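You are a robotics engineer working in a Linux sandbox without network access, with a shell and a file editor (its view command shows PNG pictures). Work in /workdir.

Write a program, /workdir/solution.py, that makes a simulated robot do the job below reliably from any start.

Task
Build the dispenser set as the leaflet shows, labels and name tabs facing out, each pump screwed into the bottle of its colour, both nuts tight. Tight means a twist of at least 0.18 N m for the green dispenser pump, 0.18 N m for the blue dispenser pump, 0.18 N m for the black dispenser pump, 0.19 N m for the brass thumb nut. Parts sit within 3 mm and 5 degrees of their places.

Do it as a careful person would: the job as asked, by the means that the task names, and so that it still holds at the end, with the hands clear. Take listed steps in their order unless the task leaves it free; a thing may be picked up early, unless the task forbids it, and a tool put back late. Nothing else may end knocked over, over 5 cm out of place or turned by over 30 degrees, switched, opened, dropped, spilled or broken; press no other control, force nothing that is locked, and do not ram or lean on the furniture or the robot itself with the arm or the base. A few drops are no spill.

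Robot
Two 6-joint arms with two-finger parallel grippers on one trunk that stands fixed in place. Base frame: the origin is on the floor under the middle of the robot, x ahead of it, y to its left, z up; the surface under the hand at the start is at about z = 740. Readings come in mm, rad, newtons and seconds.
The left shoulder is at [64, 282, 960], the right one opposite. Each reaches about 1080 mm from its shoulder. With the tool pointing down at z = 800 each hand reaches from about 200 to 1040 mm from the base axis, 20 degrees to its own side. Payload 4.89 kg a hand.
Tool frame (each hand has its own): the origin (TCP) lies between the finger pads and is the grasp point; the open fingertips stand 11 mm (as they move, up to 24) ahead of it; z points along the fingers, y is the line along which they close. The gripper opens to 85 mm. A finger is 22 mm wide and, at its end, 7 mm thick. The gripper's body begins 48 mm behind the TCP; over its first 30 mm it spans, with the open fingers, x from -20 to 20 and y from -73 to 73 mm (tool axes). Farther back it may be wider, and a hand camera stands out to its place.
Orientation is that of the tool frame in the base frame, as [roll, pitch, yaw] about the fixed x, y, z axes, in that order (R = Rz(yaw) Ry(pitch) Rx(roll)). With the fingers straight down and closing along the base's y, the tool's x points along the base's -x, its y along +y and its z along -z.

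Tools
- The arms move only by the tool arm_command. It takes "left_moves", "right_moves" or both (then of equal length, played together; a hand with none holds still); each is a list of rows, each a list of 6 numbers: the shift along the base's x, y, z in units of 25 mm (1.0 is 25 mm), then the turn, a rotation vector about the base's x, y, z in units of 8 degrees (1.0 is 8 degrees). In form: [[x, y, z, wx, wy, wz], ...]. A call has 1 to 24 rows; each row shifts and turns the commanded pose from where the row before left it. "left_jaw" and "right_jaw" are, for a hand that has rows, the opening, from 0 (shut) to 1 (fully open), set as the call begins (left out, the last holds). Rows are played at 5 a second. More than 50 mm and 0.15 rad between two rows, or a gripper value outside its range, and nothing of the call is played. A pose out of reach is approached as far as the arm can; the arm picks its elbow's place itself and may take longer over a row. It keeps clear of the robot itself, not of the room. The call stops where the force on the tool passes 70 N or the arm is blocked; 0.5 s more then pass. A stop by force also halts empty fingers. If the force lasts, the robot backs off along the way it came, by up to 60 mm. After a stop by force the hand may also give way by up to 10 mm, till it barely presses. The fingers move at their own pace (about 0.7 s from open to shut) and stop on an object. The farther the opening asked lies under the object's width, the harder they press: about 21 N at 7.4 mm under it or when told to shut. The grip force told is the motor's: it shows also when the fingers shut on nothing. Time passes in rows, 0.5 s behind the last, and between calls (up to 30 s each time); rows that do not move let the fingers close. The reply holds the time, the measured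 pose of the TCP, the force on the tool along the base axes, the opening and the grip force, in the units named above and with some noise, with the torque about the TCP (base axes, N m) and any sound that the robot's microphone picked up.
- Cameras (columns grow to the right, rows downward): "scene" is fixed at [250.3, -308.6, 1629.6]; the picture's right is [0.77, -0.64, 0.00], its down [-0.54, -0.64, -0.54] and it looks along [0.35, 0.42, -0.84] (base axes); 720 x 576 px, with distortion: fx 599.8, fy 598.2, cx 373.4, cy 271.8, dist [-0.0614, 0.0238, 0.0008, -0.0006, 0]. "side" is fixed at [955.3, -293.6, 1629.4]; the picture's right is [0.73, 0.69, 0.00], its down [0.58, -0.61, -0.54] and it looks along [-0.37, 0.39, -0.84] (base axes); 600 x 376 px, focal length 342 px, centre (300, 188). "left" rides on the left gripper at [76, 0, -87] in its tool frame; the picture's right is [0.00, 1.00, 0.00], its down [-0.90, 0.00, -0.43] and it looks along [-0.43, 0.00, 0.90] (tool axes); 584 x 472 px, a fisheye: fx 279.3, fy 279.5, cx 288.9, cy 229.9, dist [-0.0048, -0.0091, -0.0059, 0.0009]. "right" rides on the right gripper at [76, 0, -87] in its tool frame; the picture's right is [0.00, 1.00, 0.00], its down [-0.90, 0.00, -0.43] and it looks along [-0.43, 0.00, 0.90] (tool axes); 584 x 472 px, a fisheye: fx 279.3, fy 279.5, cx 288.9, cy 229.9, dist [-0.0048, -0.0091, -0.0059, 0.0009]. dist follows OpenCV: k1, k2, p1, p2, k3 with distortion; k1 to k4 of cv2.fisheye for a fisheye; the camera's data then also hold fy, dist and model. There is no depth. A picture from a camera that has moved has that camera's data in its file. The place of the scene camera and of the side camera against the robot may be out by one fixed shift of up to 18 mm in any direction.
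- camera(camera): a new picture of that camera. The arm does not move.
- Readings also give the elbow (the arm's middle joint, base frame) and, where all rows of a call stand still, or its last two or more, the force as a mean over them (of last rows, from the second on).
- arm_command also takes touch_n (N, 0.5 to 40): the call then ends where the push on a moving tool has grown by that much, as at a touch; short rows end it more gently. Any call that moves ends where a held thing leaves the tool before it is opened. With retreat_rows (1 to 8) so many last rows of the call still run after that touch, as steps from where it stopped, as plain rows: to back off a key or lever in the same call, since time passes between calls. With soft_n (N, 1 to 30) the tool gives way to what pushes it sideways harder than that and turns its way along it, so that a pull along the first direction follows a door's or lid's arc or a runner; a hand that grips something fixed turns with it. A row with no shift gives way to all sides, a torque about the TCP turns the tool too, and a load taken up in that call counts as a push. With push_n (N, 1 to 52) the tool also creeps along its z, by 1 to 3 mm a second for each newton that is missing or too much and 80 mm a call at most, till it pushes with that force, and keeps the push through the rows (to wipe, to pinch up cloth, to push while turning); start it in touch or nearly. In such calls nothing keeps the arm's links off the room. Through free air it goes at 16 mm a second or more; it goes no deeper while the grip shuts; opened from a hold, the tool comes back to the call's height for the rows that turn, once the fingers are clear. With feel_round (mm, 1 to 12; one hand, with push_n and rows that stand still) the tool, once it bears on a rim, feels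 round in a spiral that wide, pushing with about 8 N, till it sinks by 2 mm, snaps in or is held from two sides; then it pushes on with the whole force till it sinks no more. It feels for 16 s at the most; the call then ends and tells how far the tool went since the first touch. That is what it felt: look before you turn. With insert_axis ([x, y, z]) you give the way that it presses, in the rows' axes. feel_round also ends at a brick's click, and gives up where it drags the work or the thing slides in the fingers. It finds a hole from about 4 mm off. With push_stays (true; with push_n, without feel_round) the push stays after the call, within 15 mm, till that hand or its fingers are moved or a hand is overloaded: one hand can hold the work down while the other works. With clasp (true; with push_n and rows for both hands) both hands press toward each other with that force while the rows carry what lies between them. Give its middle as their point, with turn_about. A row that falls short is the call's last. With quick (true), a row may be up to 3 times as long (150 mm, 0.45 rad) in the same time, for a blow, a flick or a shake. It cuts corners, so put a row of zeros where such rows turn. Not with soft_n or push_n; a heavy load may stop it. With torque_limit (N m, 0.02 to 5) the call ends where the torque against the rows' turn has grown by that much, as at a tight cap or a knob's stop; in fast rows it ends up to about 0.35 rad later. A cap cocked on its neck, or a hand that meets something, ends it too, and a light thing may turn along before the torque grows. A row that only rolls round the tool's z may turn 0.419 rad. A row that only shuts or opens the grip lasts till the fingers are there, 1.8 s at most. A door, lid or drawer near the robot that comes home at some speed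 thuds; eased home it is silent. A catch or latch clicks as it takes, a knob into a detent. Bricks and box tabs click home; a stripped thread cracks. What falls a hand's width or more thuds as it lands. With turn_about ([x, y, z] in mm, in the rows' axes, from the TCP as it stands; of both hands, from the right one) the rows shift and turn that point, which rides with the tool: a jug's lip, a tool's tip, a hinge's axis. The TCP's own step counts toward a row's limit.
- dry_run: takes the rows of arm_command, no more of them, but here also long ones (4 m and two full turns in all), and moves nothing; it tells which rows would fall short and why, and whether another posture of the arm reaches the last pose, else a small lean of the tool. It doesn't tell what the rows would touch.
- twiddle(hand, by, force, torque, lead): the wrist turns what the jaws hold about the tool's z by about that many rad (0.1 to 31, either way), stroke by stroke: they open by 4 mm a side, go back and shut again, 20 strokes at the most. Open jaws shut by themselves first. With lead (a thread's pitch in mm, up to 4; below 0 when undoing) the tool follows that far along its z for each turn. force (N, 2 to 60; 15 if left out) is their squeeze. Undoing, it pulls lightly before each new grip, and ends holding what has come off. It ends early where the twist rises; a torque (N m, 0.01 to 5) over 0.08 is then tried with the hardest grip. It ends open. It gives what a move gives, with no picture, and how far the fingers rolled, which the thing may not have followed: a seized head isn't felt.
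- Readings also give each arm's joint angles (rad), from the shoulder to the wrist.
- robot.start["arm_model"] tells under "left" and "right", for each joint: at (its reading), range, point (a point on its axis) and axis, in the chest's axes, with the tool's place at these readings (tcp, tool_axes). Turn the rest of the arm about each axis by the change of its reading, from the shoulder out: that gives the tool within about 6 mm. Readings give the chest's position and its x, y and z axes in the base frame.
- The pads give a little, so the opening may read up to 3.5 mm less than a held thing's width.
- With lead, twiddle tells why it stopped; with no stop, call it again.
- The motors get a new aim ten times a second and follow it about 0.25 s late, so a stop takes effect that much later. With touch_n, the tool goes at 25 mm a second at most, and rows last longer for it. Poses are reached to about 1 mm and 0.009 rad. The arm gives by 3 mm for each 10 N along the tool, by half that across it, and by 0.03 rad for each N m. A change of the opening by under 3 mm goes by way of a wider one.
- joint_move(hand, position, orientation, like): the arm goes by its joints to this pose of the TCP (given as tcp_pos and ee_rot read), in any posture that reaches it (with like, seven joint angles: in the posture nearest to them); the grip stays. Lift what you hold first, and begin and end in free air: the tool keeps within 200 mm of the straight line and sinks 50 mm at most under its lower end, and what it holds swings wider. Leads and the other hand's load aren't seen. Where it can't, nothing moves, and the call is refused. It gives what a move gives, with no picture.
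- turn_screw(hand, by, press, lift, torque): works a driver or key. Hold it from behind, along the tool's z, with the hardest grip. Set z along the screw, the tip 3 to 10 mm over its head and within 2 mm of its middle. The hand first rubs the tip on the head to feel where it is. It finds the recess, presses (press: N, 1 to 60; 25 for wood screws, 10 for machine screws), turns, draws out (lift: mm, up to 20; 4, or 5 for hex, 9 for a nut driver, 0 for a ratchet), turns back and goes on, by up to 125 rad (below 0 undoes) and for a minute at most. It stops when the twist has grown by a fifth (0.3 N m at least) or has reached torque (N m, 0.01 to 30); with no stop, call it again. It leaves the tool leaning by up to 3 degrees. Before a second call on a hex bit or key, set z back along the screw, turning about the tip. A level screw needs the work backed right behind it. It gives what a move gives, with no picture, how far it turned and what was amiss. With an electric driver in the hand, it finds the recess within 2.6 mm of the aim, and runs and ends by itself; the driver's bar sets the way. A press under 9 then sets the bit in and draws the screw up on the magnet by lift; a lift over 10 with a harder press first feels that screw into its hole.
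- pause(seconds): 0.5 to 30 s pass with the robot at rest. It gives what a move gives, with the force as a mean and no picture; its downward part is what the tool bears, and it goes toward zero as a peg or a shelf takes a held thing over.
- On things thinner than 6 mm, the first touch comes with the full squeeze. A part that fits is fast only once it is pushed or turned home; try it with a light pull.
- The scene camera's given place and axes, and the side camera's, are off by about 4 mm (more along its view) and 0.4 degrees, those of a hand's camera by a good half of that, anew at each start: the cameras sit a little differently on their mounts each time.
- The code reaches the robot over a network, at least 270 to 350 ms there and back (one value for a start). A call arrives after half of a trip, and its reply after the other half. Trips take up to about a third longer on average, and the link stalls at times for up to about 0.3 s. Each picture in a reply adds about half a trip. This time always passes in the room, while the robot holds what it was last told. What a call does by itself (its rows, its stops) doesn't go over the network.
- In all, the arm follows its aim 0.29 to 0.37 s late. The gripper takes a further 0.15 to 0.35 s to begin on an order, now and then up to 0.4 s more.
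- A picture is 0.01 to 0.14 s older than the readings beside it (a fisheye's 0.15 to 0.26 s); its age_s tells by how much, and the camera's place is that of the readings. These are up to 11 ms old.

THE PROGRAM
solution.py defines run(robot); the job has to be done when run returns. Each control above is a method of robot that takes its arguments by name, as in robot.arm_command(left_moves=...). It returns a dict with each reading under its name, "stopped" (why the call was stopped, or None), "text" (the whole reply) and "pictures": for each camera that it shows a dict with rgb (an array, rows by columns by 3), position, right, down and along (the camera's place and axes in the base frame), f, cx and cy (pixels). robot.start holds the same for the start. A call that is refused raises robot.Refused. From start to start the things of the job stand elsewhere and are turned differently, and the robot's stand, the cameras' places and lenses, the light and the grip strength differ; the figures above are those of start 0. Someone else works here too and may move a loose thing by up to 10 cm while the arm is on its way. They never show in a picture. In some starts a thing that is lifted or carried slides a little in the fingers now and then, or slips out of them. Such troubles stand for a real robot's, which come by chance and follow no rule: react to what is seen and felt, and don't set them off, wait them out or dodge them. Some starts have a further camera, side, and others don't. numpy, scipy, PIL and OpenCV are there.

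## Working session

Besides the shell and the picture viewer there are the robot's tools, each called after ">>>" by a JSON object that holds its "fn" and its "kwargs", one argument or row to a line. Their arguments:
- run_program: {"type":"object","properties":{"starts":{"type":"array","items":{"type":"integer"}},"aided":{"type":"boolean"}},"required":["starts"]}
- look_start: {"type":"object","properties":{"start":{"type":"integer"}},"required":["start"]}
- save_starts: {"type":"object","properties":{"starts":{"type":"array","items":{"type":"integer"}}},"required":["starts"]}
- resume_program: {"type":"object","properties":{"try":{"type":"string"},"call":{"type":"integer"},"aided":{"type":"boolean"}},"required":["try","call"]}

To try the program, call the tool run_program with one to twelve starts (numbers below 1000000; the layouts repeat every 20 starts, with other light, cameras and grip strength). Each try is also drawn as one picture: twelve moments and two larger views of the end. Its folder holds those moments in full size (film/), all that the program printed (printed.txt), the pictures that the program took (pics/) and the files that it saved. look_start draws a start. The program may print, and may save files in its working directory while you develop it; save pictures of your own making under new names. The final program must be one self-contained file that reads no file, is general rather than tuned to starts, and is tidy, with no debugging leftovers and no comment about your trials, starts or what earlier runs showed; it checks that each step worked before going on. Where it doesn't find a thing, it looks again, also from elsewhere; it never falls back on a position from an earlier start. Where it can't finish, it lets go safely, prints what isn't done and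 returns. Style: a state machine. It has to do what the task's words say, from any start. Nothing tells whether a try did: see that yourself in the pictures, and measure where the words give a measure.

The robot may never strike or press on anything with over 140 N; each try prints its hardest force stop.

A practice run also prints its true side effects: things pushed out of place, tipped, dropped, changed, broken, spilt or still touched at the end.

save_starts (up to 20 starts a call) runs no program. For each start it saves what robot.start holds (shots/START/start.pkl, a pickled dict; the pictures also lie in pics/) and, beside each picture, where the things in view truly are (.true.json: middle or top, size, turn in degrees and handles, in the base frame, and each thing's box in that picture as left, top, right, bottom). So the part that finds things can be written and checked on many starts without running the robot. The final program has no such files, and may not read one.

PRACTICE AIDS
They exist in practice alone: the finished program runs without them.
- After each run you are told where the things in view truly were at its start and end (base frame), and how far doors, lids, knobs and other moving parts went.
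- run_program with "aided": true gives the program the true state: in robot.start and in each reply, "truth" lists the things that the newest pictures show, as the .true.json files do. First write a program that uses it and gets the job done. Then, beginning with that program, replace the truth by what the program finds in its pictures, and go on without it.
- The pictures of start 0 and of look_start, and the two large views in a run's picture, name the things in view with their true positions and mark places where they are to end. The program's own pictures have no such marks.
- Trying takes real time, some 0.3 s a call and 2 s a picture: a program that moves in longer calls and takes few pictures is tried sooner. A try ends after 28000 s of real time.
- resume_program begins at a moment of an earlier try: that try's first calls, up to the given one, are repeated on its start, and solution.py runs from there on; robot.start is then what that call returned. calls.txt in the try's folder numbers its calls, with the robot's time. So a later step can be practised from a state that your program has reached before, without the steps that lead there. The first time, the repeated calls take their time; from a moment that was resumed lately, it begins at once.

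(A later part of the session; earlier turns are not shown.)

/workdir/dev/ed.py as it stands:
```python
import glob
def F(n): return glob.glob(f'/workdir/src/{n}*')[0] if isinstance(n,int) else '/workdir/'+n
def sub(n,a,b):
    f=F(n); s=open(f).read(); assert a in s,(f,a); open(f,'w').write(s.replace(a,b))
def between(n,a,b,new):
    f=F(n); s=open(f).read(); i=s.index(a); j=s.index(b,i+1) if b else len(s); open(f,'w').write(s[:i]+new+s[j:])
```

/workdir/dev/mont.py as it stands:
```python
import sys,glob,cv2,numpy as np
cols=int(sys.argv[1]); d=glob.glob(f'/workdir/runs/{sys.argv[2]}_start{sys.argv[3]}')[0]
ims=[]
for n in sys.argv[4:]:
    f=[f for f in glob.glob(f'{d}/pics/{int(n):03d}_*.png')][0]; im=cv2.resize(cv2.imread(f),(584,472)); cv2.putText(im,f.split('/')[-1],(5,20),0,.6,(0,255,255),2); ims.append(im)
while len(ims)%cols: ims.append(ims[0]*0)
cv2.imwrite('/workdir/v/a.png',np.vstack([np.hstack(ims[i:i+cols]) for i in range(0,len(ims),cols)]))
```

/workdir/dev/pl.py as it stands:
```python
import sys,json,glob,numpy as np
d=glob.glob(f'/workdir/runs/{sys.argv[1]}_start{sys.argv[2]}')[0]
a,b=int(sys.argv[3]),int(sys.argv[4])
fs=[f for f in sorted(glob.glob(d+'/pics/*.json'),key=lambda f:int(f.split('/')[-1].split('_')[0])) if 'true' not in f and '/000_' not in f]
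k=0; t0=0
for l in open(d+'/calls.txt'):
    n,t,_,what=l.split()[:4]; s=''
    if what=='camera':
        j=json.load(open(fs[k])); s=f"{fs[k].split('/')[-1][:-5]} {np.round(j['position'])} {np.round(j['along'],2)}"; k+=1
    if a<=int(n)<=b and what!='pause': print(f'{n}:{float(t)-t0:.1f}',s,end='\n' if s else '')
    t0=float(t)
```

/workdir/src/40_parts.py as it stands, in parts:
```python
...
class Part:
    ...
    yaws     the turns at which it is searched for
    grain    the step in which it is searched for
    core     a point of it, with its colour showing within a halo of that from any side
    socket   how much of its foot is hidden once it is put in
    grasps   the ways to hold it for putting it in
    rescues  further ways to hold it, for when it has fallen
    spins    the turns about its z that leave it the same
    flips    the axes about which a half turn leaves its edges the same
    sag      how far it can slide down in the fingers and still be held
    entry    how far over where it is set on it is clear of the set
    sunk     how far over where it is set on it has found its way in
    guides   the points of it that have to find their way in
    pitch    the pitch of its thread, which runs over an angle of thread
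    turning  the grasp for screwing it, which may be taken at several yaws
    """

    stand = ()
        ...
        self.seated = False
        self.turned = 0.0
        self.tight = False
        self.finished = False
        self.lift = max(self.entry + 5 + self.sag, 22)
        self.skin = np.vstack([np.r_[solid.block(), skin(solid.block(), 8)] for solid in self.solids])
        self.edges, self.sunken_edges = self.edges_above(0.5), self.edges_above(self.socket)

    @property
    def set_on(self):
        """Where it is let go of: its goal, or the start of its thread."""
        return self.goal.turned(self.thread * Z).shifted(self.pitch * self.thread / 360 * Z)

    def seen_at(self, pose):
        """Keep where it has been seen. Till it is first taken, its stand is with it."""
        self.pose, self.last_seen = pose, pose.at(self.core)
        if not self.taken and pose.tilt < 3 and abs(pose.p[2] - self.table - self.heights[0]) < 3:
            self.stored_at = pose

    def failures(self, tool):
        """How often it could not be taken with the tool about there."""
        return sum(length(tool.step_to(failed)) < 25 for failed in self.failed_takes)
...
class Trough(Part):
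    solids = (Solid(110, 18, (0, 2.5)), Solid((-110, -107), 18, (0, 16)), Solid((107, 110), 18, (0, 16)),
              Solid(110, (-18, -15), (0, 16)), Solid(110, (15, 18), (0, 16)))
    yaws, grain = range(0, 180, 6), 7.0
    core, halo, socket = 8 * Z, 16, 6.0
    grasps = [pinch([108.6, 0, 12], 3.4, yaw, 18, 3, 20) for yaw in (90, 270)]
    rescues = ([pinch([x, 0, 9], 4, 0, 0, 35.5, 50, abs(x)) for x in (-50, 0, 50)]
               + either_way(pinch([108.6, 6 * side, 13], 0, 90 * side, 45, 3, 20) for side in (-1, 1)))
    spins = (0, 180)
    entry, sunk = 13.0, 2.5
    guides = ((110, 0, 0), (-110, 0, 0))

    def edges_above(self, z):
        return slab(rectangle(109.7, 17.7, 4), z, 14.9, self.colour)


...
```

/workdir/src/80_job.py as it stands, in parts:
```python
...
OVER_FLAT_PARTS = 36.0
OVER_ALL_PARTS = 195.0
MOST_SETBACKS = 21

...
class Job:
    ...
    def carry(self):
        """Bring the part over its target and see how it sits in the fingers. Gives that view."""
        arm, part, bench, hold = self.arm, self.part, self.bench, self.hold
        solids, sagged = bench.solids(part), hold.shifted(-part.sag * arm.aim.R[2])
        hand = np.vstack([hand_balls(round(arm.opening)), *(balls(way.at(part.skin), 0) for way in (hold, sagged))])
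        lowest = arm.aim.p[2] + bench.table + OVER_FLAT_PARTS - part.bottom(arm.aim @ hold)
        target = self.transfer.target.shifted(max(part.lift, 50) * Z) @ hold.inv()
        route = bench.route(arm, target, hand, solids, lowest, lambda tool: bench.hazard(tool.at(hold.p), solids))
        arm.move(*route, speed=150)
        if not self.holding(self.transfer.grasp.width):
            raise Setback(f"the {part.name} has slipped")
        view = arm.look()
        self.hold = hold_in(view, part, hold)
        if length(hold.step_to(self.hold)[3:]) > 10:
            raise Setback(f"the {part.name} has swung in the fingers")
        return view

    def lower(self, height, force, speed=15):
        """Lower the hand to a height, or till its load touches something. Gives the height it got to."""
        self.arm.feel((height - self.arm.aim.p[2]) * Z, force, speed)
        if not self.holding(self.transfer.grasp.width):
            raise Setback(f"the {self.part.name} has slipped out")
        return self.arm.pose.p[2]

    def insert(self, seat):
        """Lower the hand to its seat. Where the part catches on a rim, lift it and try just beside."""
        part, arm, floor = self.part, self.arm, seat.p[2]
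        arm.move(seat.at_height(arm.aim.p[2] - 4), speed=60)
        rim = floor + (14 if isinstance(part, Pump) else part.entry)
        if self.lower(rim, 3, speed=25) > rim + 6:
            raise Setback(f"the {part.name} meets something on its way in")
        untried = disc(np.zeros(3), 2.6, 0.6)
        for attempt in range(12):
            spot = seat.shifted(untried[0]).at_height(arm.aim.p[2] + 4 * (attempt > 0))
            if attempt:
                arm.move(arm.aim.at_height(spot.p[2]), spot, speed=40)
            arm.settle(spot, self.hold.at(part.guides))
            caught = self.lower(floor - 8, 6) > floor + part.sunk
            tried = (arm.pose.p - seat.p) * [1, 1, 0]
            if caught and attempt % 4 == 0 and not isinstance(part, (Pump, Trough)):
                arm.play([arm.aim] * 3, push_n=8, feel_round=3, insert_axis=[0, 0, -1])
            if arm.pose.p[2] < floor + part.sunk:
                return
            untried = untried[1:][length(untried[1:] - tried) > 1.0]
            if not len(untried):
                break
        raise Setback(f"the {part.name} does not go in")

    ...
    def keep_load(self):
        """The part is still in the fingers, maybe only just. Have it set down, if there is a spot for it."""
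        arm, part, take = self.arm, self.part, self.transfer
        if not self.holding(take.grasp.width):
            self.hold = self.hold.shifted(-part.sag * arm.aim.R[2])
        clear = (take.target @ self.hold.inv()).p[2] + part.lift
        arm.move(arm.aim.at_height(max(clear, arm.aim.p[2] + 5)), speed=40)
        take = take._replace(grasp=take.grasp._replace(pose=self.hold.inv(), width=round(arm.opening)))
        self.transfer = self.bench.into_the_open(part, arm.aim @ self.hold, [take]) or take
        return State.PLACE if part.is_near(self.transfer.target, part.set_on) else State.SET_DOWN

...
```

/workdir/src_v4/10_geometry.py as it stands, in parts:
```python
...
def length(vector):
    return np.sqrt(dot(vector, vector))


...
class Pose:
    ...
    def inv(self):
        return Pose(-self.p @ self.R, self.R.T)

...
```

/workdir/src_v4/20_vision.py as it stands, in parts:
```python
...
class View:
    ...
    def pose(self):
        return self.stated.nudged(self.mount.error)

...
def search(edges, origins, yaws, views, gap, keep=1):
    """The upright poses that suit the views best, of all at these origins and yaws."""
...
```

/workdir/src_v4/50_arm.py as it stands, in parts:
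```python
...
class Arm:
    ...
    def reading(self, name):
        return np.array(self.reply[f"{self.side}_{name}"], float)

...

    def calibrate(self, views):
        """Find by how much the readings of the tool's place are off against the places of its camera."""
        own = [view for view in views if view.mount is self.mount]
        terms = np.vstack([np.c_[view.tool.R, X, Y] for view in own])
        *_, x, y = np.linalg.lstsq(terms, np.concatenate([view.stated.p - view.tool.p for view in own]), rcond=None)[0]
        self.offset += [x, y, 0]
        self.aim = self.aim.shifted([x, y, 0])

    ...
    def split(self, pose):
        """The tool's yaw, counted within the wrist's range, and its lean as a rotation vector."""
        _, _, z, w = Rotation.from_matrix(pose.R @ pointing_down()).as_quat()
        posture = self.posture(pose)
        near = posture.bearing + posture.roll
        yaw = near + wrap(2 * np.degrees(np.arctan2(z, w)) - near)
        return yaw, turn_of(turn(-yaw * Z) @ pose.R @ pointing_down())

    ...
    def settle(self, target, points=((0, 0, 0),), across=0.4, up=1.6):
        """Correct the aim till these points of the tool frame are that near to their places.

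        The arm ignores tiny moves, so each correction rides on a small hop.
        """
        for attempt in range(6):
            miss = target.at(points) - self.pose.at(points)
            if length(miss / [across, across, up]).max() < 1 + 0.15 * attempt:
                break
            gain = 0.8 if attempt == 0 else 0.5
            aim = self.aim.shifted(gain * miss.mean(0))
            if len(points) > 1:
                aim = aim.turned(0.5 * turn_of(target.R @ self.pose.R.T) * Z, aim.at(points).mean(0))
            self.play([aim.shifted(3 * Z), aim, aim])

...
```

```bash
cd /workdir/dev; python3 mont.py 3 024 815 862 871 980 990 998 1005; python3 pl.py 024 815 856 910 | cut -c1-600; ./rng 022 709 640 730 150 | cut -c1-130
```

```text
856:1.5 857:1.7 858:1.5 859:1.6 860:1.7 861:1.3 862:1.6 863:1.6 864:1.6 865:1.6 866:1.6 867:1.5 868:1.9 869:1.3 870:1.6 871:1.6 872:1.7 873:1.6 874:1.5 875:1.7 876:1.7 877:1.4 878:1.6 879:1.6 880:1.6 881:1.6 882:1.6 883:1.6 884:1.6 885:1.4 886:1.6 887:1.6 888:1.6 889:1.6 890:1.5 891:1.7 892:1.5 893:1.5 894:1.6 895:1.6 896:1.7 897:1.6 898:1.6 899:1.6 900:2.0 901:1.7 902:1.6 903:5.5 905:0.4 969_right [ 420. -106.  881.] [ 0.69  0.01 -0.73]
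906:3.5 907:1.6 908:1.4 909:2.4 910:2.6 
#640 shot 124 left FIND drip trough
#641 l 15 {jaw: 1.0} [447.8,46.1,870.6] [3.138] w 85.4 g0 F [0.3,0.1,0.5] 
#643 shot 125 left FIND drip trough
#644 l 16 {jaw: 1.0} [443,51.9,870.3] [-1.567] w 85.4 g0 F [0.1,-0.2,0.4] 
#646 shot 126 left FIND drip trough
#646 measure q 0.18 0.19 n 384 drip trough [442.9,46.7,754.3] -89.4 t0.0 | TRUE ([443,47,754] -89.0 t0,0)
#646 STATE PICK drip trough 1533.0 1114 205
#647 l 2 [443.4,51.6,935.7] [-1.569] w 85.4 g0 F [1.1,0,-0.6] 
#648 l 19 {jaw: 0.24} [435.3,155,815.1] [-3.131] w 20.4 g0 F [1.1,0.2,0] 
#650 shot 127 left PICK drip trough
#650 over q 0.91 0.91 n 121 drip trough [444,47.1,754.3] 90.7 t0.0 | TRUE ([443,47,754] -89.0 t0,0)
#651 l 2 [436.7,156,802.9] [-3.131] w 20.4 g0 F [0.7,0.3,0.9] 
#652 l 4 {touch_n: 4} [436.5,155,786] [-3.131] w 20.4 g0 F [0.3,0,-0.2] 
#653 l 3 [437.5,155.6,784.8] [-3.131] w 20.4 g0 F [-0.7,-0.6,-0.3] 
#654 l 3 [436.7,156.6,785.8] [-3.131] w 20.4 g0 F [0.2,-0.6,-0.6] 
#655 l 3 [435.6,155.8,785.7] [-3.131] w 20.4 g0 F [0.6,0.4,0] 
#656 l 3 [437.1,155.6,785.4] [-3.131] w 20.4 g0 F [0.7,0.7,-0.4] 
#656 TRANSFER left w 3 tool [435.5,155.2,785.6] -179.4 t162.0 to [587.7,50,765.8] 90.2 t0.0 tool [581.1,158.5,797.1] -179.8 t162.0
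#657 l 3 {jaw: 0.0} [437,155.6,785.3] [-3.131] w 2.9 g32 F [-0.06,-0.01,-0.03] 
#658 l 2 [437.2,155.4,807.2] [-3.131] w 2.9 g32 F [0.3,-0.5,-0.5] 
#658 STATE PLACE drip trough 1559.4 1127 205
#659 l 13 [583.4,158.6,845.9] [-3.138] w 2.9 g33 F [-0.3,-0.5,0.1] 
#661 shot 128 left PLACE drip trough
#661 held SLID q 0.77 0.77 n 101 drip trough [591.3,50.1,806.3] 90.3 t2.3 | TRUE ([590,50,802] -89.0 t0,3)
#661 HOLDFIT [ 0.36 6.75 4.11 30.35 -1.21 -0.09] EXP [589.4,49.8,815] 90.2 t0.2
#662 l 1 [580,157.8,843] [-3.128] w 2.9 g32 F [-0.4,1,-0.2] 
#663 l 6 {touch_n: 3} [578.6,157.9,815.2] [-3.126] w 2.9 g33 F [1.2,2,-0.2] 
#664 l 3 [578.7,158,815] [-3.135] w 2.9 g32 F [1.3,0.7,-1] 
#665 l 3 [578.8,158,815.7] [-3.135] w 2.9 g32 F [0.2,-1,-0.9] 
#666 l 3 [579.1,158,814.8] [-3.126] w 2.9 g33 F [0.8,0,0.8] 
#667 l 3 [579.4,157.8,815.2] [-3.126] w 2.9 g33 F [0.1,-0.2,-0.6] 
#668 l 3 [579.5,157.9,814.9] [-3.126] w 2.9 g32 F [-0.3,-0.3,0.6] 
#669 l 3 [579.6,158,814.4] [-3.135] w 2.9 g33 F [1.1,0.5,-0.3] 
#670 l 7 {touch_n: 6} [579.2,158.6,808.8] [-3.135] w 2.9 g32 F [0.1,0.2,-1] STOP5 
#671 l 2 [578.5,158.3,813.1] [-3.126] w 2.9 g33 F [0.4,4.3,0.1] 
#672 l 3 [578.8,158.2,813] [-3.124] w 2.9 g33 F [-0.1,4.8,0.3] 
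#673 l 3 [579.2,158,812.6] [-3.133] w 2.9 g32 F [0,7.1,0.3] 
#674 l 3 [579.6,157.8,814.2] [-3.133] w 2.9 g32 F [0.4,7.6,1.1] 
#675 l 3 [579,157.7,813.2] [-3.133] w 2.9 g32 F [0.8,9.1,0.7] 
#676 l 3 [578.7,157.7,813.7] [-3.133] w 2.9 g32 F [0.2,8.5,-0.4] 
#677 l 3 [578.9,157.6,813.7] [-3.133] w 2.9 g32 F [0.4,11.1,0.2] 
#678 l 7 {touch_n: 6} [578.9,158,808.6] [-3.131] w 3.0 g32 F [0.5,3.8,0.6] STOP5 
#679 l 2 [578.4,158.1,813] [-3.128] w 3.3 g32 F [0,7.7,-0.5] 
#680 l 3 [577.5,158.2,811.8] [-3.128] w 3.3 g32 F [0.1,8.5,-1] 
#681 l 3 [578.2,158.2,811.8] [-3.128] w 3.3 g32 F [0.4,8.2,0.4] 
#682 l 6 {touch_n: 6} [578.6,158.3,808] [-3.128] w 3.3 g33 F [0,4.2,-0.6] STOP4 
#683 l 2 [577.9,158.1,812.6] [-3.124] w 3.3 g33 F [-0.2,8.8,0.6] 
#684 l 3 [578.5,157.9,812.2] [-3.126] w 3.3 g32 F [1.4,12.5,-0.2] 
#685 l 3 [579,157.7,811.8] [-3.126] w 3.3 g32 F [0.3,14.9,1.1] 
#686 l 3 [579.8,156.8,812.5] [-3.133] w 3.3 g32 F [-0.8,14.9,1.4] 
#687 l 3 [578.9,156.9,812.5] [-3.131] w 3.3 g32 F [0,15.1,-0.1] 
#688 l 6 {touch_n: 6} [578.9,156.7,807.6] [-3.131] w 3.3 g33 F [-0.2,1.1,0.3] STOP4 
#689 l 2 [580.2,157.1,811.5] [-3.129] w 3.3 g33 F [0,-0.1,0.2] 
#690 l 3 [580.6,158.4,812.3] [-3.129] w 3.3 g32 F [0.5,-0.1,-1.3] 
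#691 l 6 {touch_n: 6} [580.9,158.7,810.5] [-3.129] w 3.3 g32 F [0.8,-0.2,-0.5] STOP3 
#692 l 2 [577.5,157.6,814.7] [-3.129] w 3.3 g33 F [-0.1,-0.5,-0.7] 
#693 l 3 [578,156.7,815.5] [-3.129] w 3.3 g32 F [0.6,0,-0.9] 
#694 l 3 [577.4,157.6,814] [-3.129] w 3.3 g32 F [0.2,1.3,0.3] 
#695 l 3 [578,156.7,814.6] [-3.129] w 3.3 g33 F [-0.4,-0.1,-1.3] 
#696 l 3 [578.2,158.5,814.3] [-3.129] w 3.3 g33 F [0.9,0.5,-0.4] 
#697 l 3 [577,157.7,814.1] [-3.129] w 3.3 g32 F [-0.4,0.4,-1.1] 
#698 l 3 [578.2,157.5,814.7] [-3.129] w 3.3 g32 F [-0.3,0.7,-0.1] 
#699 l 7 {touch_n: 6} [578.2,157.8,807.7] [-3.129] w 3.3 g32 F [0.3,-0.6,0.5] STOP5 
#700 l 2 [577.8,158.6,811.8] [-3.129] w 3.3 g32 F [0.1,-1.1,-0.8] 
#701 l 3 [579.5,159.9,811.3] [-3.129] w 3.3 g32 F [0.8,0.4,-0.8] 
#702 l 3 [577.8,158.9,812.9] [-3.129] w 3.3 g32 F [0.2,-0.2,-0.6] 
#703 l 3 [578.4,159.4,811.6] [-3.129] w 3.3 g32 F [0.2,0.9,-0.8] 
#704 l 6 {touch_n: 6} [578.3,159.4,809.9] [-3.13] w 3.3 g32 F [0.4,0.1,-1.4] STOP4 
#705 l 2 [579.4,157.9,814] [-3.129] w 3.3 g32 F [-0.9,0.8,-0.5] 
#706 l 3 [580.8,157.6,812.9] [-3.129] w 3.3 g33 F [0.4,-0.3,-0.9] 
#707 l 3 [580.8,157.6,815.1] [-3.129] w 3.3 g32 F [-0.2,0.5,0.2] 
#708 l 3 [579.9,157,813.8] [-3.129] w 3.3 g32 F [0.1,-0.1,-1.3] 
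#709 l 7 {touch_n: 6} [580.3,157.1,808.3] [-3.129] w 3.3 g33 F [0.1,0.2,0.5] STOP4 
#710 l 2 [577,158.5,812.2] [-3.13] w 3.3 g32 F [0.1,0.5,0.2] 
#711 l 3 [577.3,157.7,812.3] [-3.129] w 3.3 g33 F [0.2,0,-0.5] 
#712 l 3 [577.9,158.4,812.9] [-3.129] w 3.3 g32 F [-0.3,-0.3,0.4] 
#713 l 3 [577,157.9,812.5] [-3.129] w 3.3 g32 F [-0.1,-0.4,0.3] 
#714 l 7 {touch_n: 6} [576.9,157.9,808.2] [-3.129] w 3.3 g32 F [-0.2,0.5,1.3] STOP4 
#715 l 2 [579.7,159.8,812.1] [-3.129] w 3.3 g32 F [-0.3,0.2,-1.1] 
#716 l 7 {touch_n: 6} [579.5,159.7,808.4] [-3.129] w 3.3 g33 F [-0.2,0.4,0.1] STOP4 
#717 l 2 [577.4,157.2,813.3] [-3.129] w 3.3 g32 F [0.2,-0.5,-0.3] 
#718 l 3 [577.4,157.4,813] [-3.129] w 3.3 g32 F [0.1,-0.6,-0.3] 
#719 l 3 [578.1,156.7,812.5] [-3.129] w 3.3 g32 F [0.5,-0.7,0.2] 
#720 l 3 [577.5,157.2,813.2] [-3.129] w 3.3 g32 F [0.1,0.7,-0.3] 
#721 l 7 {touch_n: 6} [577.4,157.2,808.1] [-3.129] w 3.3 g33 F [0.8,-0.2,1] STOP4 
#722 l 2 [577.5,158.6,811.7] [-3.129] w 3.3 g33 F [-0.8,-0.2,-0.1] 
#723 l 3 [576.5,159.7,811.9] [-3.129] w 3.3 g32 F [1,-0.4,-0.2] 
#724 l 3 [576.4,159.7,812.3] [-3.129] w 3.3 g32 F [0.3,-0.2,-1.2] 
#725 l 3 [577,158.9,812.3] [-3.129] w 3.3 g32 F [0,0.4,-0.4] 
#726 l 7 {touch_n: 6} [577.4,159,808.3] [-3.128] w 3.3 g33 F [0.7,0.4,-0.4] STOP4 
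#726 SETBACK the drip trough does not go in
#726 STATE RECOVER drip trough 1667.3 1225 208
#727 l 3 {jaw: 0.0} [577.4,159,808.3] [-3.127] w 3.3 g32 F [-0.17,0.03,0.04] 
#728 l 2 [577.5,158.9,822.9] [-3.129] w 3.3 g33 F [0.1,-0.6,0.6] 
#728 STATE SET_DOWN drip trough 1670.2 1229 208
#729 l 11 [365.7,159.7,826.3] [-3.129] w 3.3 g32 F [0.7,-0.1,-1.1] 
```

View /workdir/v/a.png

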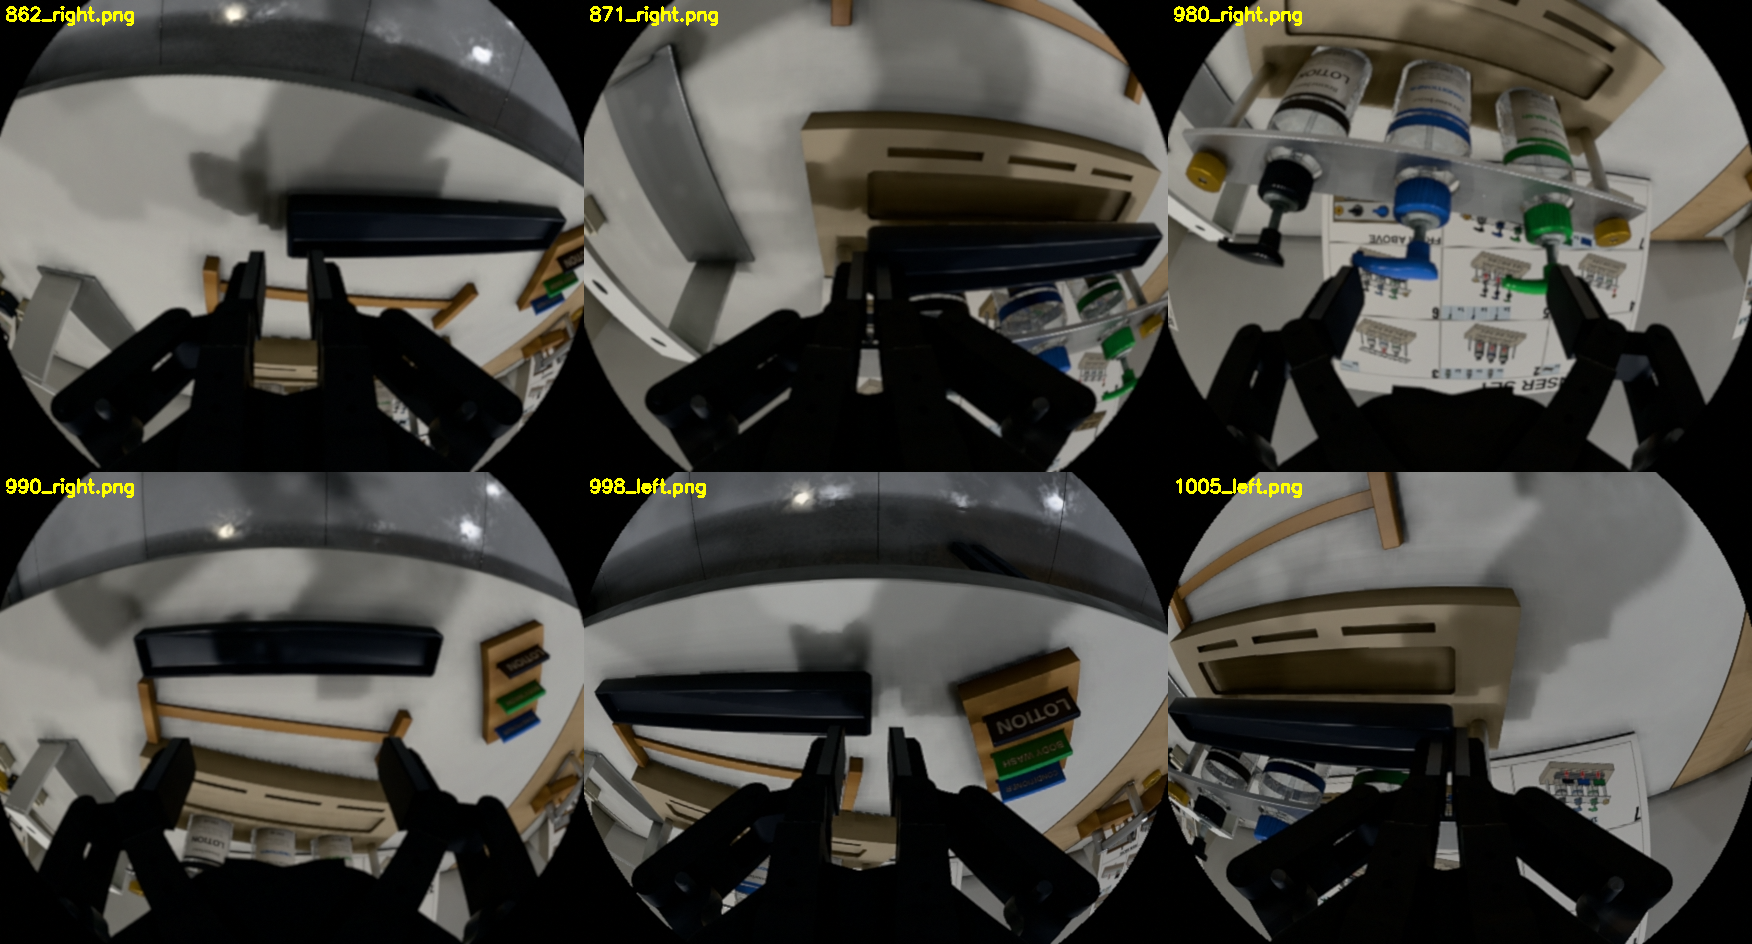

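```bash
cd /workdir/dev; export OMP_NUM_THREADS=1 OPENBLAS_NUM_THREADS=1; python3 - <<'E'
import cv2,glob,numpy as np
ims=[]
for r,n in (('815',871),('815',969),('815',1005)):
    f=glob.glob(f'/workdir/runs/024_start{r}/pics/{n}_*.png')[0]; im=cv2.imread(f).astype(float)/255
    im=im[110:370,230:584] if 'right' in f else im[110:370,0:354][:,::-1]
    ims.append(cv2.resize((np.clip(im*1.6,0,1)**.55*255).astype(np.uint8),None,fx=1.8,fy=1.8,interpolation=cv2.INTER_CUBIC))
cv2.imwrite('/workdir/v/a.png',np.hstack(ims))
E
grep -h "held.*drip" ../runs/*/log.txt | cut -c1-170 | sed -E 's/ +/ /g' | tail -50
```

```text
#327 BELIEF held q 0.87 0.87 n 112 drip trough [686.9, 0.7, 815.6] yaw 90.1 tilt 0.4 | TRUE ([687.0, 1.0, 813.0] yaw -90.0 tilt 0.0, 1)
#626 BELIEF held q 0.80 0.80 n 108 drip trough [737.5, 1.3, 815.3] yaw -89.9 tilt 0.2 | TRUE ([737.0, 2.0, 813.0] yaw -90.0 tilt 0.0, 1)
#416 BELIEF held q 0.92 0.92 n 110 drip trough [638.4, 0.0, 814.9] yaw 90.1 tilt 0.1 | TRUE ([639.0, 0.0, 810.0] yaw -90.0 tilt 0.0, 1)
#481 BELIEF held q 0.96 0.96 n 109 drip trough [637.1, -1.4, 816.3] yaw 89.9 tilt 0.2 | TRUE ([635.0, -1.0, 814.0] yaw -90.0 tilt 0.0, 4)
#639 BELIEF held q 0.93 0.93 n 105 drip trough [737.0, 1.5, 815.6] yaw -89.6 tilt 0.2 | TRUE ([737.0, 1.0, 814.0] yaw -90.0 tilt 0.0, 0)
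#422 BELIEF held SLID q 0.95 0.95 n 110 drip trough [738.0, 100.0, 811.0] yaw 90.1 tilt 2.0 | TRUE ([737.0, 100.0, 809.0] yaw -90.0 tilt 0.0, 1)
#615 BELIEF held SLID q 0.94 0.94 n 109 drip trough [636.3, 100.3, 813.8] yaw -90.2 tilt 4.9 | TRUE ([637.0, 100.0, 812.0] yaw -90.0 tilt 0.0, 1)
#436 BELIEF held q 0.76 0.76 n 113 drip trough [637.6, 51.0, 816.2] yaw -89.8 tilt 0.1 | TRUE ([638.0, 51.0, 813.0] yaw 90.0 tilt 0.0, 1)
#410 BELIEF held SLID q 0.79 0.79 n 107 drip trough [740.3, -100.0, 812.3] yaw -89.2 tilt 3.6 | TRUE ([740.0, -101.0, 811.0] yaw 90.0 tilt 0.0, 1)
#398 BELIEF held q 0.93 0.93 n 109 drip trough [589.6, 50.7, 813.7] yaw 90.2 tilt 0.2 | TRUE ([589.0, 51.0, 812.0] yaw -90.0 tilt 0.0, 1)
#601 BELIEF held SLID q 0.95 0.95 n 109 drip trough [687.5, 50.3, 812.3] yaw 89.4 tilt 2.2 | TRUE ([686.0, 51.0, 812.0] yaw 90.0 tilt 0.0, 1)
#673 BELIEF held q 0.94 0.94 n 109 drip trough [687.1, 50.0, 815.7] yaw 89.8 tilt 0.2 | TRUE ([685.0, 50.0, 816.0] yaw 90.0 tilt 0.0, 0)
#738 BELIEF held q 0.95 0.95 n 109 drip trough [505.4, 50.7, 788.8] yaw -89.9 tilt 0.1 | TRUE ([507.0, 51.0, 788.0] yaw -89.0 tilt 0.0, 1)
#765 BELIEF held q 0.89 0.89 n 109 drip trough [688.1, 49.8, 815.9] yaw 90.0 tilt 0.2 | TRUE ([688.0, 50.0, 812.0] yaw -90.0 tilt 0.0, 1)
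#414 BELIEF held SLID q 0.73 0.73 n 109 drip trough [588.2, 0.5, 812.9] yaw 89.6 tilt 1.4 | TRUE ([588.0, 0.0, 811.0] yaw -90.0 tilt 0.0, 2)
#410 BELIEF held q 0.96 0.96 n 107 drip trough [637.4, 50.5, 815.8] yaw 89.9 tilt 0.2 | TRUE ([637.0, 51.0, 813.0] yaw -90.0 tilt 0.0, 1)
#842 BELIEF held q 0.98 0.98 n 105 drip trough [526.3, 0.9, 788.1] yaw 90.4 tilt 0.2 | TRUE ([526.0, 1.0, 783.0] yaw -89.0 tilt 0.0, 6)
#878 BELIEF held q 0.78 0.78 n 112 drip trough [737.3, 0.4, 814.7] yaw -89.2 tilt 0.2 | TRUE ([737.0, 0.0, 809.0] yaw -89.0 tilt 0.0, 2)
#569 BELIEF held SLID q 0.60 0.60 n 107 drip trough [421.2, 0.4, 789.0] yaw -90.0 tilt 11.6 | TRUE ([421.0, 0.0, 784.0] yaw -90.0 tilt 0.0, 14)
#603 BELIEF held q 0.66 0.66 n 108 drip trough [636.5, -0.0, 815.2] yaw -89.8 tilt 0.3 | TRUE ([636.0, 0.0, 813.0] yaw -90.0 tilt 0.0, 1)
#783 BELIEF held q 0.88 0.88 n 109 drip trough [738.3, 100.1, 814.6] yaw 90.1 tilt 0.3 | TRUE ([738.0, 100.0, 813.0] yaw -90.0 tilt 0.0, 1)
#636 BELIEF held q 0.67 0.67 n 108 drip trough [637.2, 100.0, 815.5] yaw -90.2 tilt 0.2 | TRUE ([637.0, 100.0, 812.0] yaw -90.0 tilt 0.0, 1)
#469 BELIEF held q 0.86 0.86 n 111 drip trough [738.2, -100.9, 815.9] yaw -90.3 tilt 0.4 | TRUE ([738.0, -101.0, 812.0] yaw 90.0 tilt 0.0, 1)
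#871 BELIEF held q 0.86 0.86 n 106 drip trough [788.8, -50.5, 814.7] yaw -89.5 tilt 0.3 | TRUE ([788.0, -51.0, 812.0] yaw -90.0 tilt 0.0, 1)
#930 BELIEF held q 0.97 0.97 n 110 drip trough [587.0, -100.4, 814.9] yaw 89.7 tilt 0.2 | TRUE ([587.0, -100.0, 812.0] yaw -90.0 tilt 0.0, 1)
#498 BELIEF held q 0.91 0.91 n 105 drip trough [738.8, -1.0, 816.3] yaw -90.1 tilt 0.1 | TRUE ([739.0, 0.0, 812.0] yaw -90.0 tilt 0.0, 1)
#900 BELIEF held q 0.72 0.72 n 77 drip trough [738.0, 100.6, 815.3] yaw 89.8 tilt 0.2 | TRUE ([738.0, 101.0, 810.0] yaw -90.0 tilt 0.0, 1)
#847 BELIEF held q 0.88 0.88 n 113 drip trough [640.2, 49.8, 812.8] yaw 90.2 tilt 0.2 | TRUE ([639.0, 50.0, 809.0] yaw 91.0 tilt 0.0, 1)
#798 BELIEF held q 0.92 0.92 n 107 drip trough [737.6, -100.1, 815.7] yaw -90.2 tilt 0.0 | TRUE ([737.0, -101.0, 813.0] yaw -90.0 tilt 0.0, 1)
#651 BELIEF held q 0.79 0.79 n 104 drip trough [587.5, 0.7, 814.4] yaw 89.7 tilt 0.1 | TRUE ([587.0, 1.0, 811.0] yaw -90.0 tilt 0.0, 1)
#693 BELIEF held SLID q 0.85 0.85 n 87 drip trough [676.1, 1.4, 817.6] yaw 88.8 tilt 38.3 | TRUE ([689.0, 1.0, 797.0] yaw -89.0 tilt 0.0, 4)
#698 BELIEF held q 0.24 0.24 n 98 drip trough [487.5, 0.9, 803.8] yaw 88.8 tilt 38.3 | TRUE ([501.0, 1.0, 782.0] yaw -89.0 tilt 0.0, 4)
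#732 BELIEF held q 0.74 0.71 n 74 drip trough [686.7, 0.5, 815.0] yaw 90.0 tilt 0.0 | TRUE ([687.0, 1.0, 812.0] yaw -90.0 tilt 0.0, 1)
#584 BELIEF held q 0.82 0.82 n 103 drip trough [424.9, 2.2, 790.1] yaw -90.1 tilt 0.3 | TRUE ([427.0, 2.0, 785.0] yaw 90.0 tilt 0.0, 8)
#609 BELIEF held q 0.85 0.85 n 102 drip trough [639.1, 1.7, 815.1] yaw 89.9 tilt 0.1 | TRUE ([639.0, 2.0, 812.0] yaw 90.0 tilt 0.0, 1)
#802 BELIEF held q 0.61 0.61 n 102 drip trough [737.1, -1.9, 815.4] yaw -89.8 tilt 0.3 | TRUE ([737.0, -2.0, 813.0] yaw -90.0 tilt 0.0, 1)
#441 BELIEF held q 0.94 0.94 n 110 drip trough [638.3, 99.4, 815.4] yaw -90.2 tilt 0.2 | TRUE ([638.0, 99.0, 813.0] yaw -90.0 tilt 0.0, 1)
#661 BELIEF held SLID q 0.77 0.77 n 101 drip trough [591.3, 50.1, 806.3] yaw 90.3 tilt 2.3 | TRUE ([590.0, 50.0, 802.0] yaw -89.0 tilt 0.0, 3)
#731 BELIEF held SLID q 0.73 0.73 n 118 drip trough [373.1, 50.5, 787.5] yaw 90.7 tilt 2.1 | TRUE ([372.0, 51.0, 785.0] yaw -89.0 tilt 0.0, 1)
#767 BELIEF held q 0.78 0.78 n 110 drip trough [587.8, 49.0, 815.4] yaw 90.5 tilt 0.1 | TRUE ([587.0, 49.0, 812.0] yaw -89.0 tilt 0.0, 1)
#864 BELIEF held q 0.94 0.94 n 104 drip trough [788.3, -48.3, 815.5] yaw -90.2 tilt 0.2 | TRUE ([787.0, -49.0, 812.0] yaw -90.0 tilt 0.0, 1)
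#800 BELIEF held q 0.48 0.48 n 91 drip trough [404.9, -97.8, 789.4] yaw 89.6 tilt 0.4 | TRUE ([405.0, -98.0, 780.0] yaw 90.0 tilt 0.0, 11)
#826 BELIEF held q 0.86 0.86 n 106 drip trough [587.7, -100.6, 815.5] yaw 89.7 tilt 0.1 | TRUE ([588.0, -100.0, 811.0] yaw 90.0 tilt 0.0, 1)
#912 BELIEF held q 0.81 0.81 n 106 drip trough [403.8, -98.3, 789.3] yaw 89.7 tilt 0.1 | TRUE ([404.0, -98.0, 785.0] yaw 90.0 tilt 0.0, 1)
#946 BELIEF held q 0.88 0.88 n 106 drip trough [587.9, -100.6, 815.2] yaw 90.2 tilt 0.1 | TRUE ([588.0, -100.0, 812.0] yaw 90.0 tilt 0.0, 1)
#1032 BELIEF held q 0.83 0.83 n 105 drip trough [404.4, -99.9, 788.4] yaw 90.0 tilt 0.4 | TRUE ([404.0, -100.0, 784.0] yaw 90.0 tilt 0.0, 1)
#1067 BELIEF held q 0.86 0.86 n 106 drip trough [587.6, -100.9, 815.9] yaw 89.7 tilt 0.1 | TRUE ([587.0, -101.0, 812.0] yaw 90.0 tilt 0.0, 1)
#1154 BELIEF held q 0.80 0.80 n 104 drip trough [405.0, -99.1, 788.7] yaw 90.2 tilt 0.4 | TRUE ([404.0, -99.0, 784.0] yaw 90.0 tilt 0.0, 2)
#1189 BELIEF held q 0.87 0.87 n 106 drip trough [587.5, -101.2, 815.2] yaw 89.8 tilt 0.2 | TRUE ([587.0, -101.0, 811.0] yaw 90.0 tilt 0.0, 1)
#1249 BELIEF held q 0.83 0.83 n 106 drip trough [405.0, -101.0, 789.4] yaw 89.9 tilt 0.1 | TRUE ([405.0, -101.0, 786.0] yaw 90.0 tilt 0.0, 1)
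```

View /workdir/v/a.png

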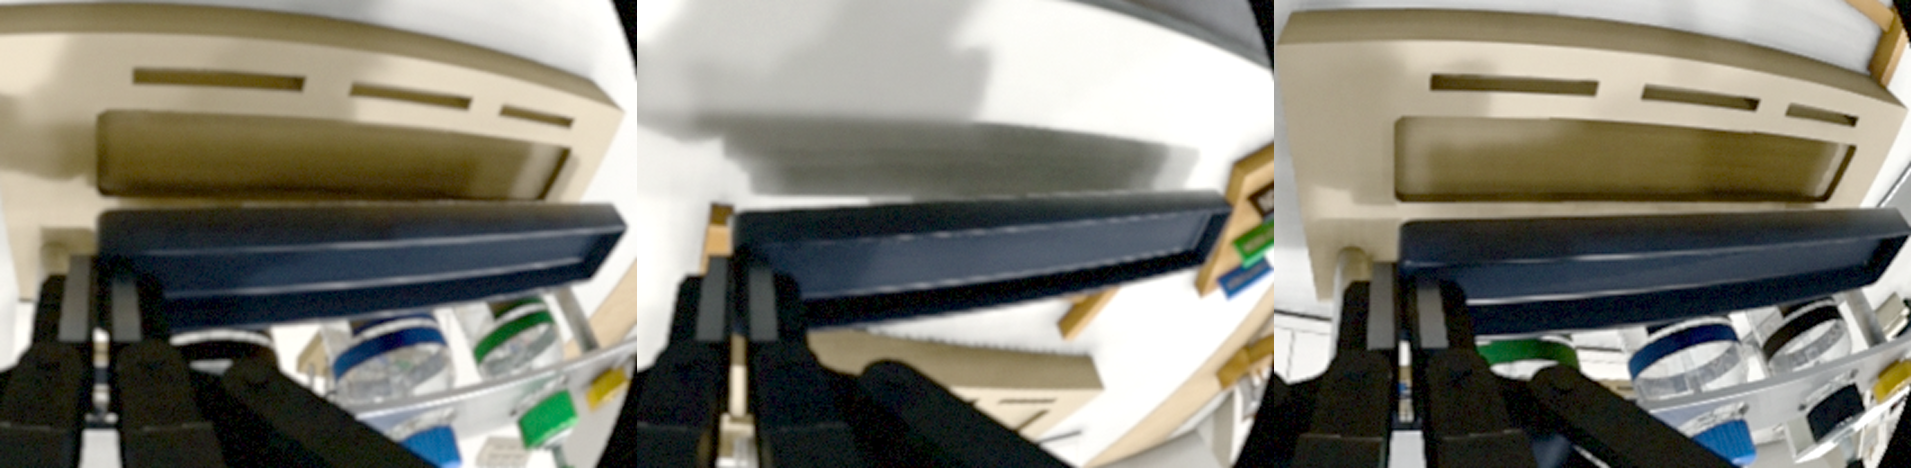

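```bash
cd /workdir/dev; cat > k5.py <<'E'
import glob,re,sys,collections
stat=collections.defaultdict(list)
for f in sorted(glob.glob('/workdir/runs/0[12]*/log.txt')):
    run=f.split('/')[-2]
    if run<'015': continue
    cur=None
    for l in open(f):
        m=re.search(r'STATE (\w+) (.*?) [\d.]+ \d+ \d+',l)
        if m:
            if cur: stat[cur[0].split()[-1]].append((run,cur[1],cur[2],m[1]))
            cur=(m[2],l.split()[0],[]) if m[1]=='PLACE' else None
        elif cur and ("'touch_n': 6" in l or 'feel_round' in l):
            z=re.search(r'\} \[([-\d., ]+)\]',l); cur[2].append(('f' if 'feel_round' in l else '')+z[1].split(',')[-1].strip())
for k,v in stat.items():
    v=[x for x in v if x[2]]
    print(k,len(v),collections.Counter(len(x[2]) for x in v))
    for x in v:
        if len(x[2])>(1 if k=='trough' else 2): print('    ',x[0],x[1],' '.join(x[2]),x[3])
E
python3 k5.py
```

```text
bottle 71 Counter({1: 57, 2: 14})
bar 22 Counter({1: 19, 2: 3})
nut 43 Counter({1: 37, 2: 5, 6: 1})
     017_start400 #380 894.1 f893.7 893.6 893.7 893.5 893.3 CHECK
pump 46 Counter({1: 37, 2: 9})
trough 23 Counter({1: 14, 12: 5, 2: 2, 3: 1, 5: 1})
     017_start412 #868 803.1 803.6 798.3 CHECK
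     022_start701 #606 802.7 798.2 CHECK
     022_start704 #438 802.4 798.4 CHECK
     022_start709 #658 808.8 808.6 808.0 807.6 810.5 807.7 809.9 808.3 808.2 808.4 808.1 808.3 RECOVER
     022_start712 #861 803.5 803.5 803.4 803.5 798.5 CHECK
     022_start714 #823 807.2 807.3 807.2 807.4 807.2 807.3 807.2 807.3 807.3 807.4 807.4 807.4 RECOVER
     022_start714 #943 806.9 806.8 806.6 806.8 806.9 806.5 806.7 806.8 806.8 806.9 806.9 807.0 RECOVER
     022_start714 #1064 806.6 806.7 806.7 806.5 806.7 806.7 806.8 806.8 806.7 806.9 806.7 806.7 RECOVER
     022_start714 #1186 806.5 806.7 806.4 806.4 806.7 806.6 806.6 806.6 806.7 806.5 806.7 806.7 RECOVER
tab 51 Counter({1: 37, 2: 14})
```

```bash
cd /workdir/dev; export OMP_NUM_THREADS=1 OPENBLAS_NUM_THREADS=1; cp -r ../src ../src_v5; cat > /tmp/e.py <<'E'
import sys; sys.path.insert(0,'/workdir/dev')
from ed import *
sub(50,'''    def calibrate(self, views):''','''    @property
    def pressed(self):
        """Whether something pushes the hand sideways or up."""
        return length(np.maximum(self.reading("wrist_force"), [-np.inf, -np.inf, 0])) > 3.5

    def calibrate(self, views):''')
sub(50,'''that near to their places.

''','''that near to their places, or something resists.

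''')
sub(50,"            if length(miss / [across, across, up]).max() < 1 + 0.15 * attempt:","            if self.pressed or length(miss / [across, across, up]).max() < 1 + 0.15 * attempt:")
sub(80,'''lift it and try just beside."""
''','''lift it and try just beside.

        A bottle or the trough that can't be moved aside is in already: it hangs lower in the fingers than was seen.
        """
''')
sub(80,'''            caught = self.lower(floor - 8, 6)''','''            enclosed = attempt > 0 and arm.pressed and isinstance(part, (Bottle, Trough))
            caught = self.lower(floor - 8, 6)''')
sub(80,"            if arm.pose.p[2] < floor + part.sunk:","            if enclosed or arm.pose.p[2] < floor + part.sunk:")
sub(40,"    entry, sunk = 13.0, 2.5","    sag, entry, sunk = 16.0, 13.0, 2.5")
sub(40,"how far it can slide down in the fingers and still be held","how far it can slide down or droop in the fingers and still be held")
sub(80,"        clear = (take.target @ self.hold.inv()).p[2] + part.lift\n","        clear = (take.target @ self.hold.inv()).p[2] + max(part.lift, OVER_THE_TARGET)\n")
sub(80,"max(part.lift, 50) * Z","max(part.lift, OVER_THE_TARGET) * Z")
sub(80,"OVER_ALL_PARTS = 195.0\n","OVER_THE_TARGET = 50.0\nOVER_ALL_PARTS = 195.0\n")
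E
python3 /tmp/e.py; awk 'length>120' ../src/*.py; grep -n "wrist_force" mock.py | head -2
python3 - <<'E'
import glob,re,numpy as np
F=[];big=[]
for f in sorted(glob.glob('/workdir/runs/0[12]*/log.txt')):
    if f.split('/')[-2]<'015': continue
    st='';L=open(f).read().split('\n')
    for l in L:
        m=re.search(r'STATE (\w+ .*?) [\d.]+ \d+ \d+',l)
        if m: st=m[1]
        m=re.search(r' F \[([-\d., ]+)\]',l)
        if m and st.startswith('PLACE') and 'touch_n\': 6' not in l and 'jaw' not in l and 'feel' not in l and 'stopped' not in l:
            v=np.array(eval(m[1])); v[2]=max(v[2],0); F.append((st.split()[-1],np.linalg.norm(v)))
            if F[-1][1]>3.5: big.append((f.split('/')[-2],l.split()[0],st,v.tolist()))
for k in set(k for k,_ in F): a=[x for n,x in F if n==k]; print(k,len(a),np.percentile(a,[50,90,99]).round(1))
for b in big: print(b)
E
```

```text
bar 171 [0.6 1.1 1.4]
bottle 513 [0.6 1.1 1.5]
pump 428 [0.7 1.1 1.5]
trough 514 [0.6 1.2 9.1]
nut 307 [0.7 1.2 6.5]
tab 337 [0.6 1.1 1.6]
('017_start400', '#390', 'PLACE right nut', [-3.5, -0.8, 1.2])
('017_start400', '#391', 'PLACE right nut', [-5.6, -0.9, 1.8])
('017_start400', '#393', 'PLACE right nut', [-4.1, 2.7, 0.0])
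('017_start400', '#394', 'PLACE right nut', [-2.3, 3.4, 0.4])
('017_start400', '#395', 'PLACE right nut', [-3.4, 4.6, 0.5])
('017_start400', '#396', 'PLACE right nut', [-3.7, 3.8, 3.3])
('017_start400', '#397', 'PLACE right nut', [-1.1, 7.1, 3.1])
('017_start400', '#398', 'PLACE right nut', [-1.1, 7.7, 0.5])
('017_start400', '#401', 'PLACE right nut', [-0.6, -4.9, 1.5])
('017_start400', '#402', 'PLACE right nut', [0.0, -3.7, 1.3])
('017_start400', '#403', 'PLACE right nut', [-2.1, -5.5, 0.0])
('017_start400', '#405', 'PLACE right nut', [-3.7, -4.3, 0.0])
('017_start400', '#406', 'PLACE right nut', [-5.1, -4.0, 0.0])
('017_start400', '#407', 'PLACE right nut', [-7.0, -3.9, 2.3])
('017_start412', '#881', 'PLACE drip trough', [2.81, 3.51, 0.0])
('019_start611', '#657', 'PLACE drip trough', [3.07, -5.92, 0.0])
('022_start709', '#671', 'PLACE drip trough', [0.4, 4.3, 0.1])
('022_start709', '#672', 'PLACE drip trough', [-0.1, 4.8, 0.3])
('022_start709', '#673', 'PLACE drip trough', [0.0, 7.1, 0.3])
('022_start709', '#674', 'PLACE drip trough', [0.4, 7.6, 1.1])
('022_start709', '#675', 'PLACE drip trough', [0.8, 9.1, 0.7])
('022_start709', '#676', 'PLACE drip trough', [0.2, 8.5, 0.0])
('022_start709', '#677', 'PLACE drip trough', [0.4, 11.1, 0.2])
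('022_start709', '#679', 'PLACE drip trough', [0.0, 7.7, 0.0])
('022_start709', '#680', 'PLACE drip trough', [0.1, 8.5, 0.0])
('022_start709', '#681', 'PLACE drip trough', [0.4, 8.2, 0.4])
('022_start709', '#683', 'PLACE drip trough', [-0.2, 8.8, 0.6])
('022_start709', '#684', 'PLACE drip trough', [1.4, 12.5, 0.0])
('022_start709', '#685', 'PLACE drip trough', [0.3, 14.9, 1.1])
('022_start709', '#686', 'PLACE drip trough', [-0.8, 14.9, 1.4])
('022_start709', '#687', 'PLACE drip trough', [0.0, 15.1, 0.0])
('022_start712', '#898', 'PLACE drip trough', [2.03, 2.99, 0.0])
```

```bash
cd /workdir/dev; export OMP_NUM_THREADS=1 OPENBLAS_NUM_THREADS=1; sed -i 's/-np.inf, 0\])) > 3.5/-np.inf, 0])) > 3/' ../src/50_arm.py; grep -n "ft_torque" mock.py | cut -c1-300
```

```text
(no output)
```

```bash
cd /workdir/dev; export OMP_NUM_THREADS=1 OPENBLAS_NUM_THREADS=1; (python3 mock.py 0 2 4 6 8 10 12 14 16 18 2>&1 | grep -v SLOW > /tmp/m1 &  python3 mock.py 1 3 5 7 9 11 13 15 17 19 2>&1 | grep -v SLOW > /tmp/m2; wait); cat /tmp/m1 /tmp/m2 | grep -v "is built" | cut -c1-170; grep -c "is built" /tmp/m1 /tmp/m2
```

```text
Still running in the background as job /tmp/bash_jobs.1000/c674c0f1c1a7 (pid 12245).
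```

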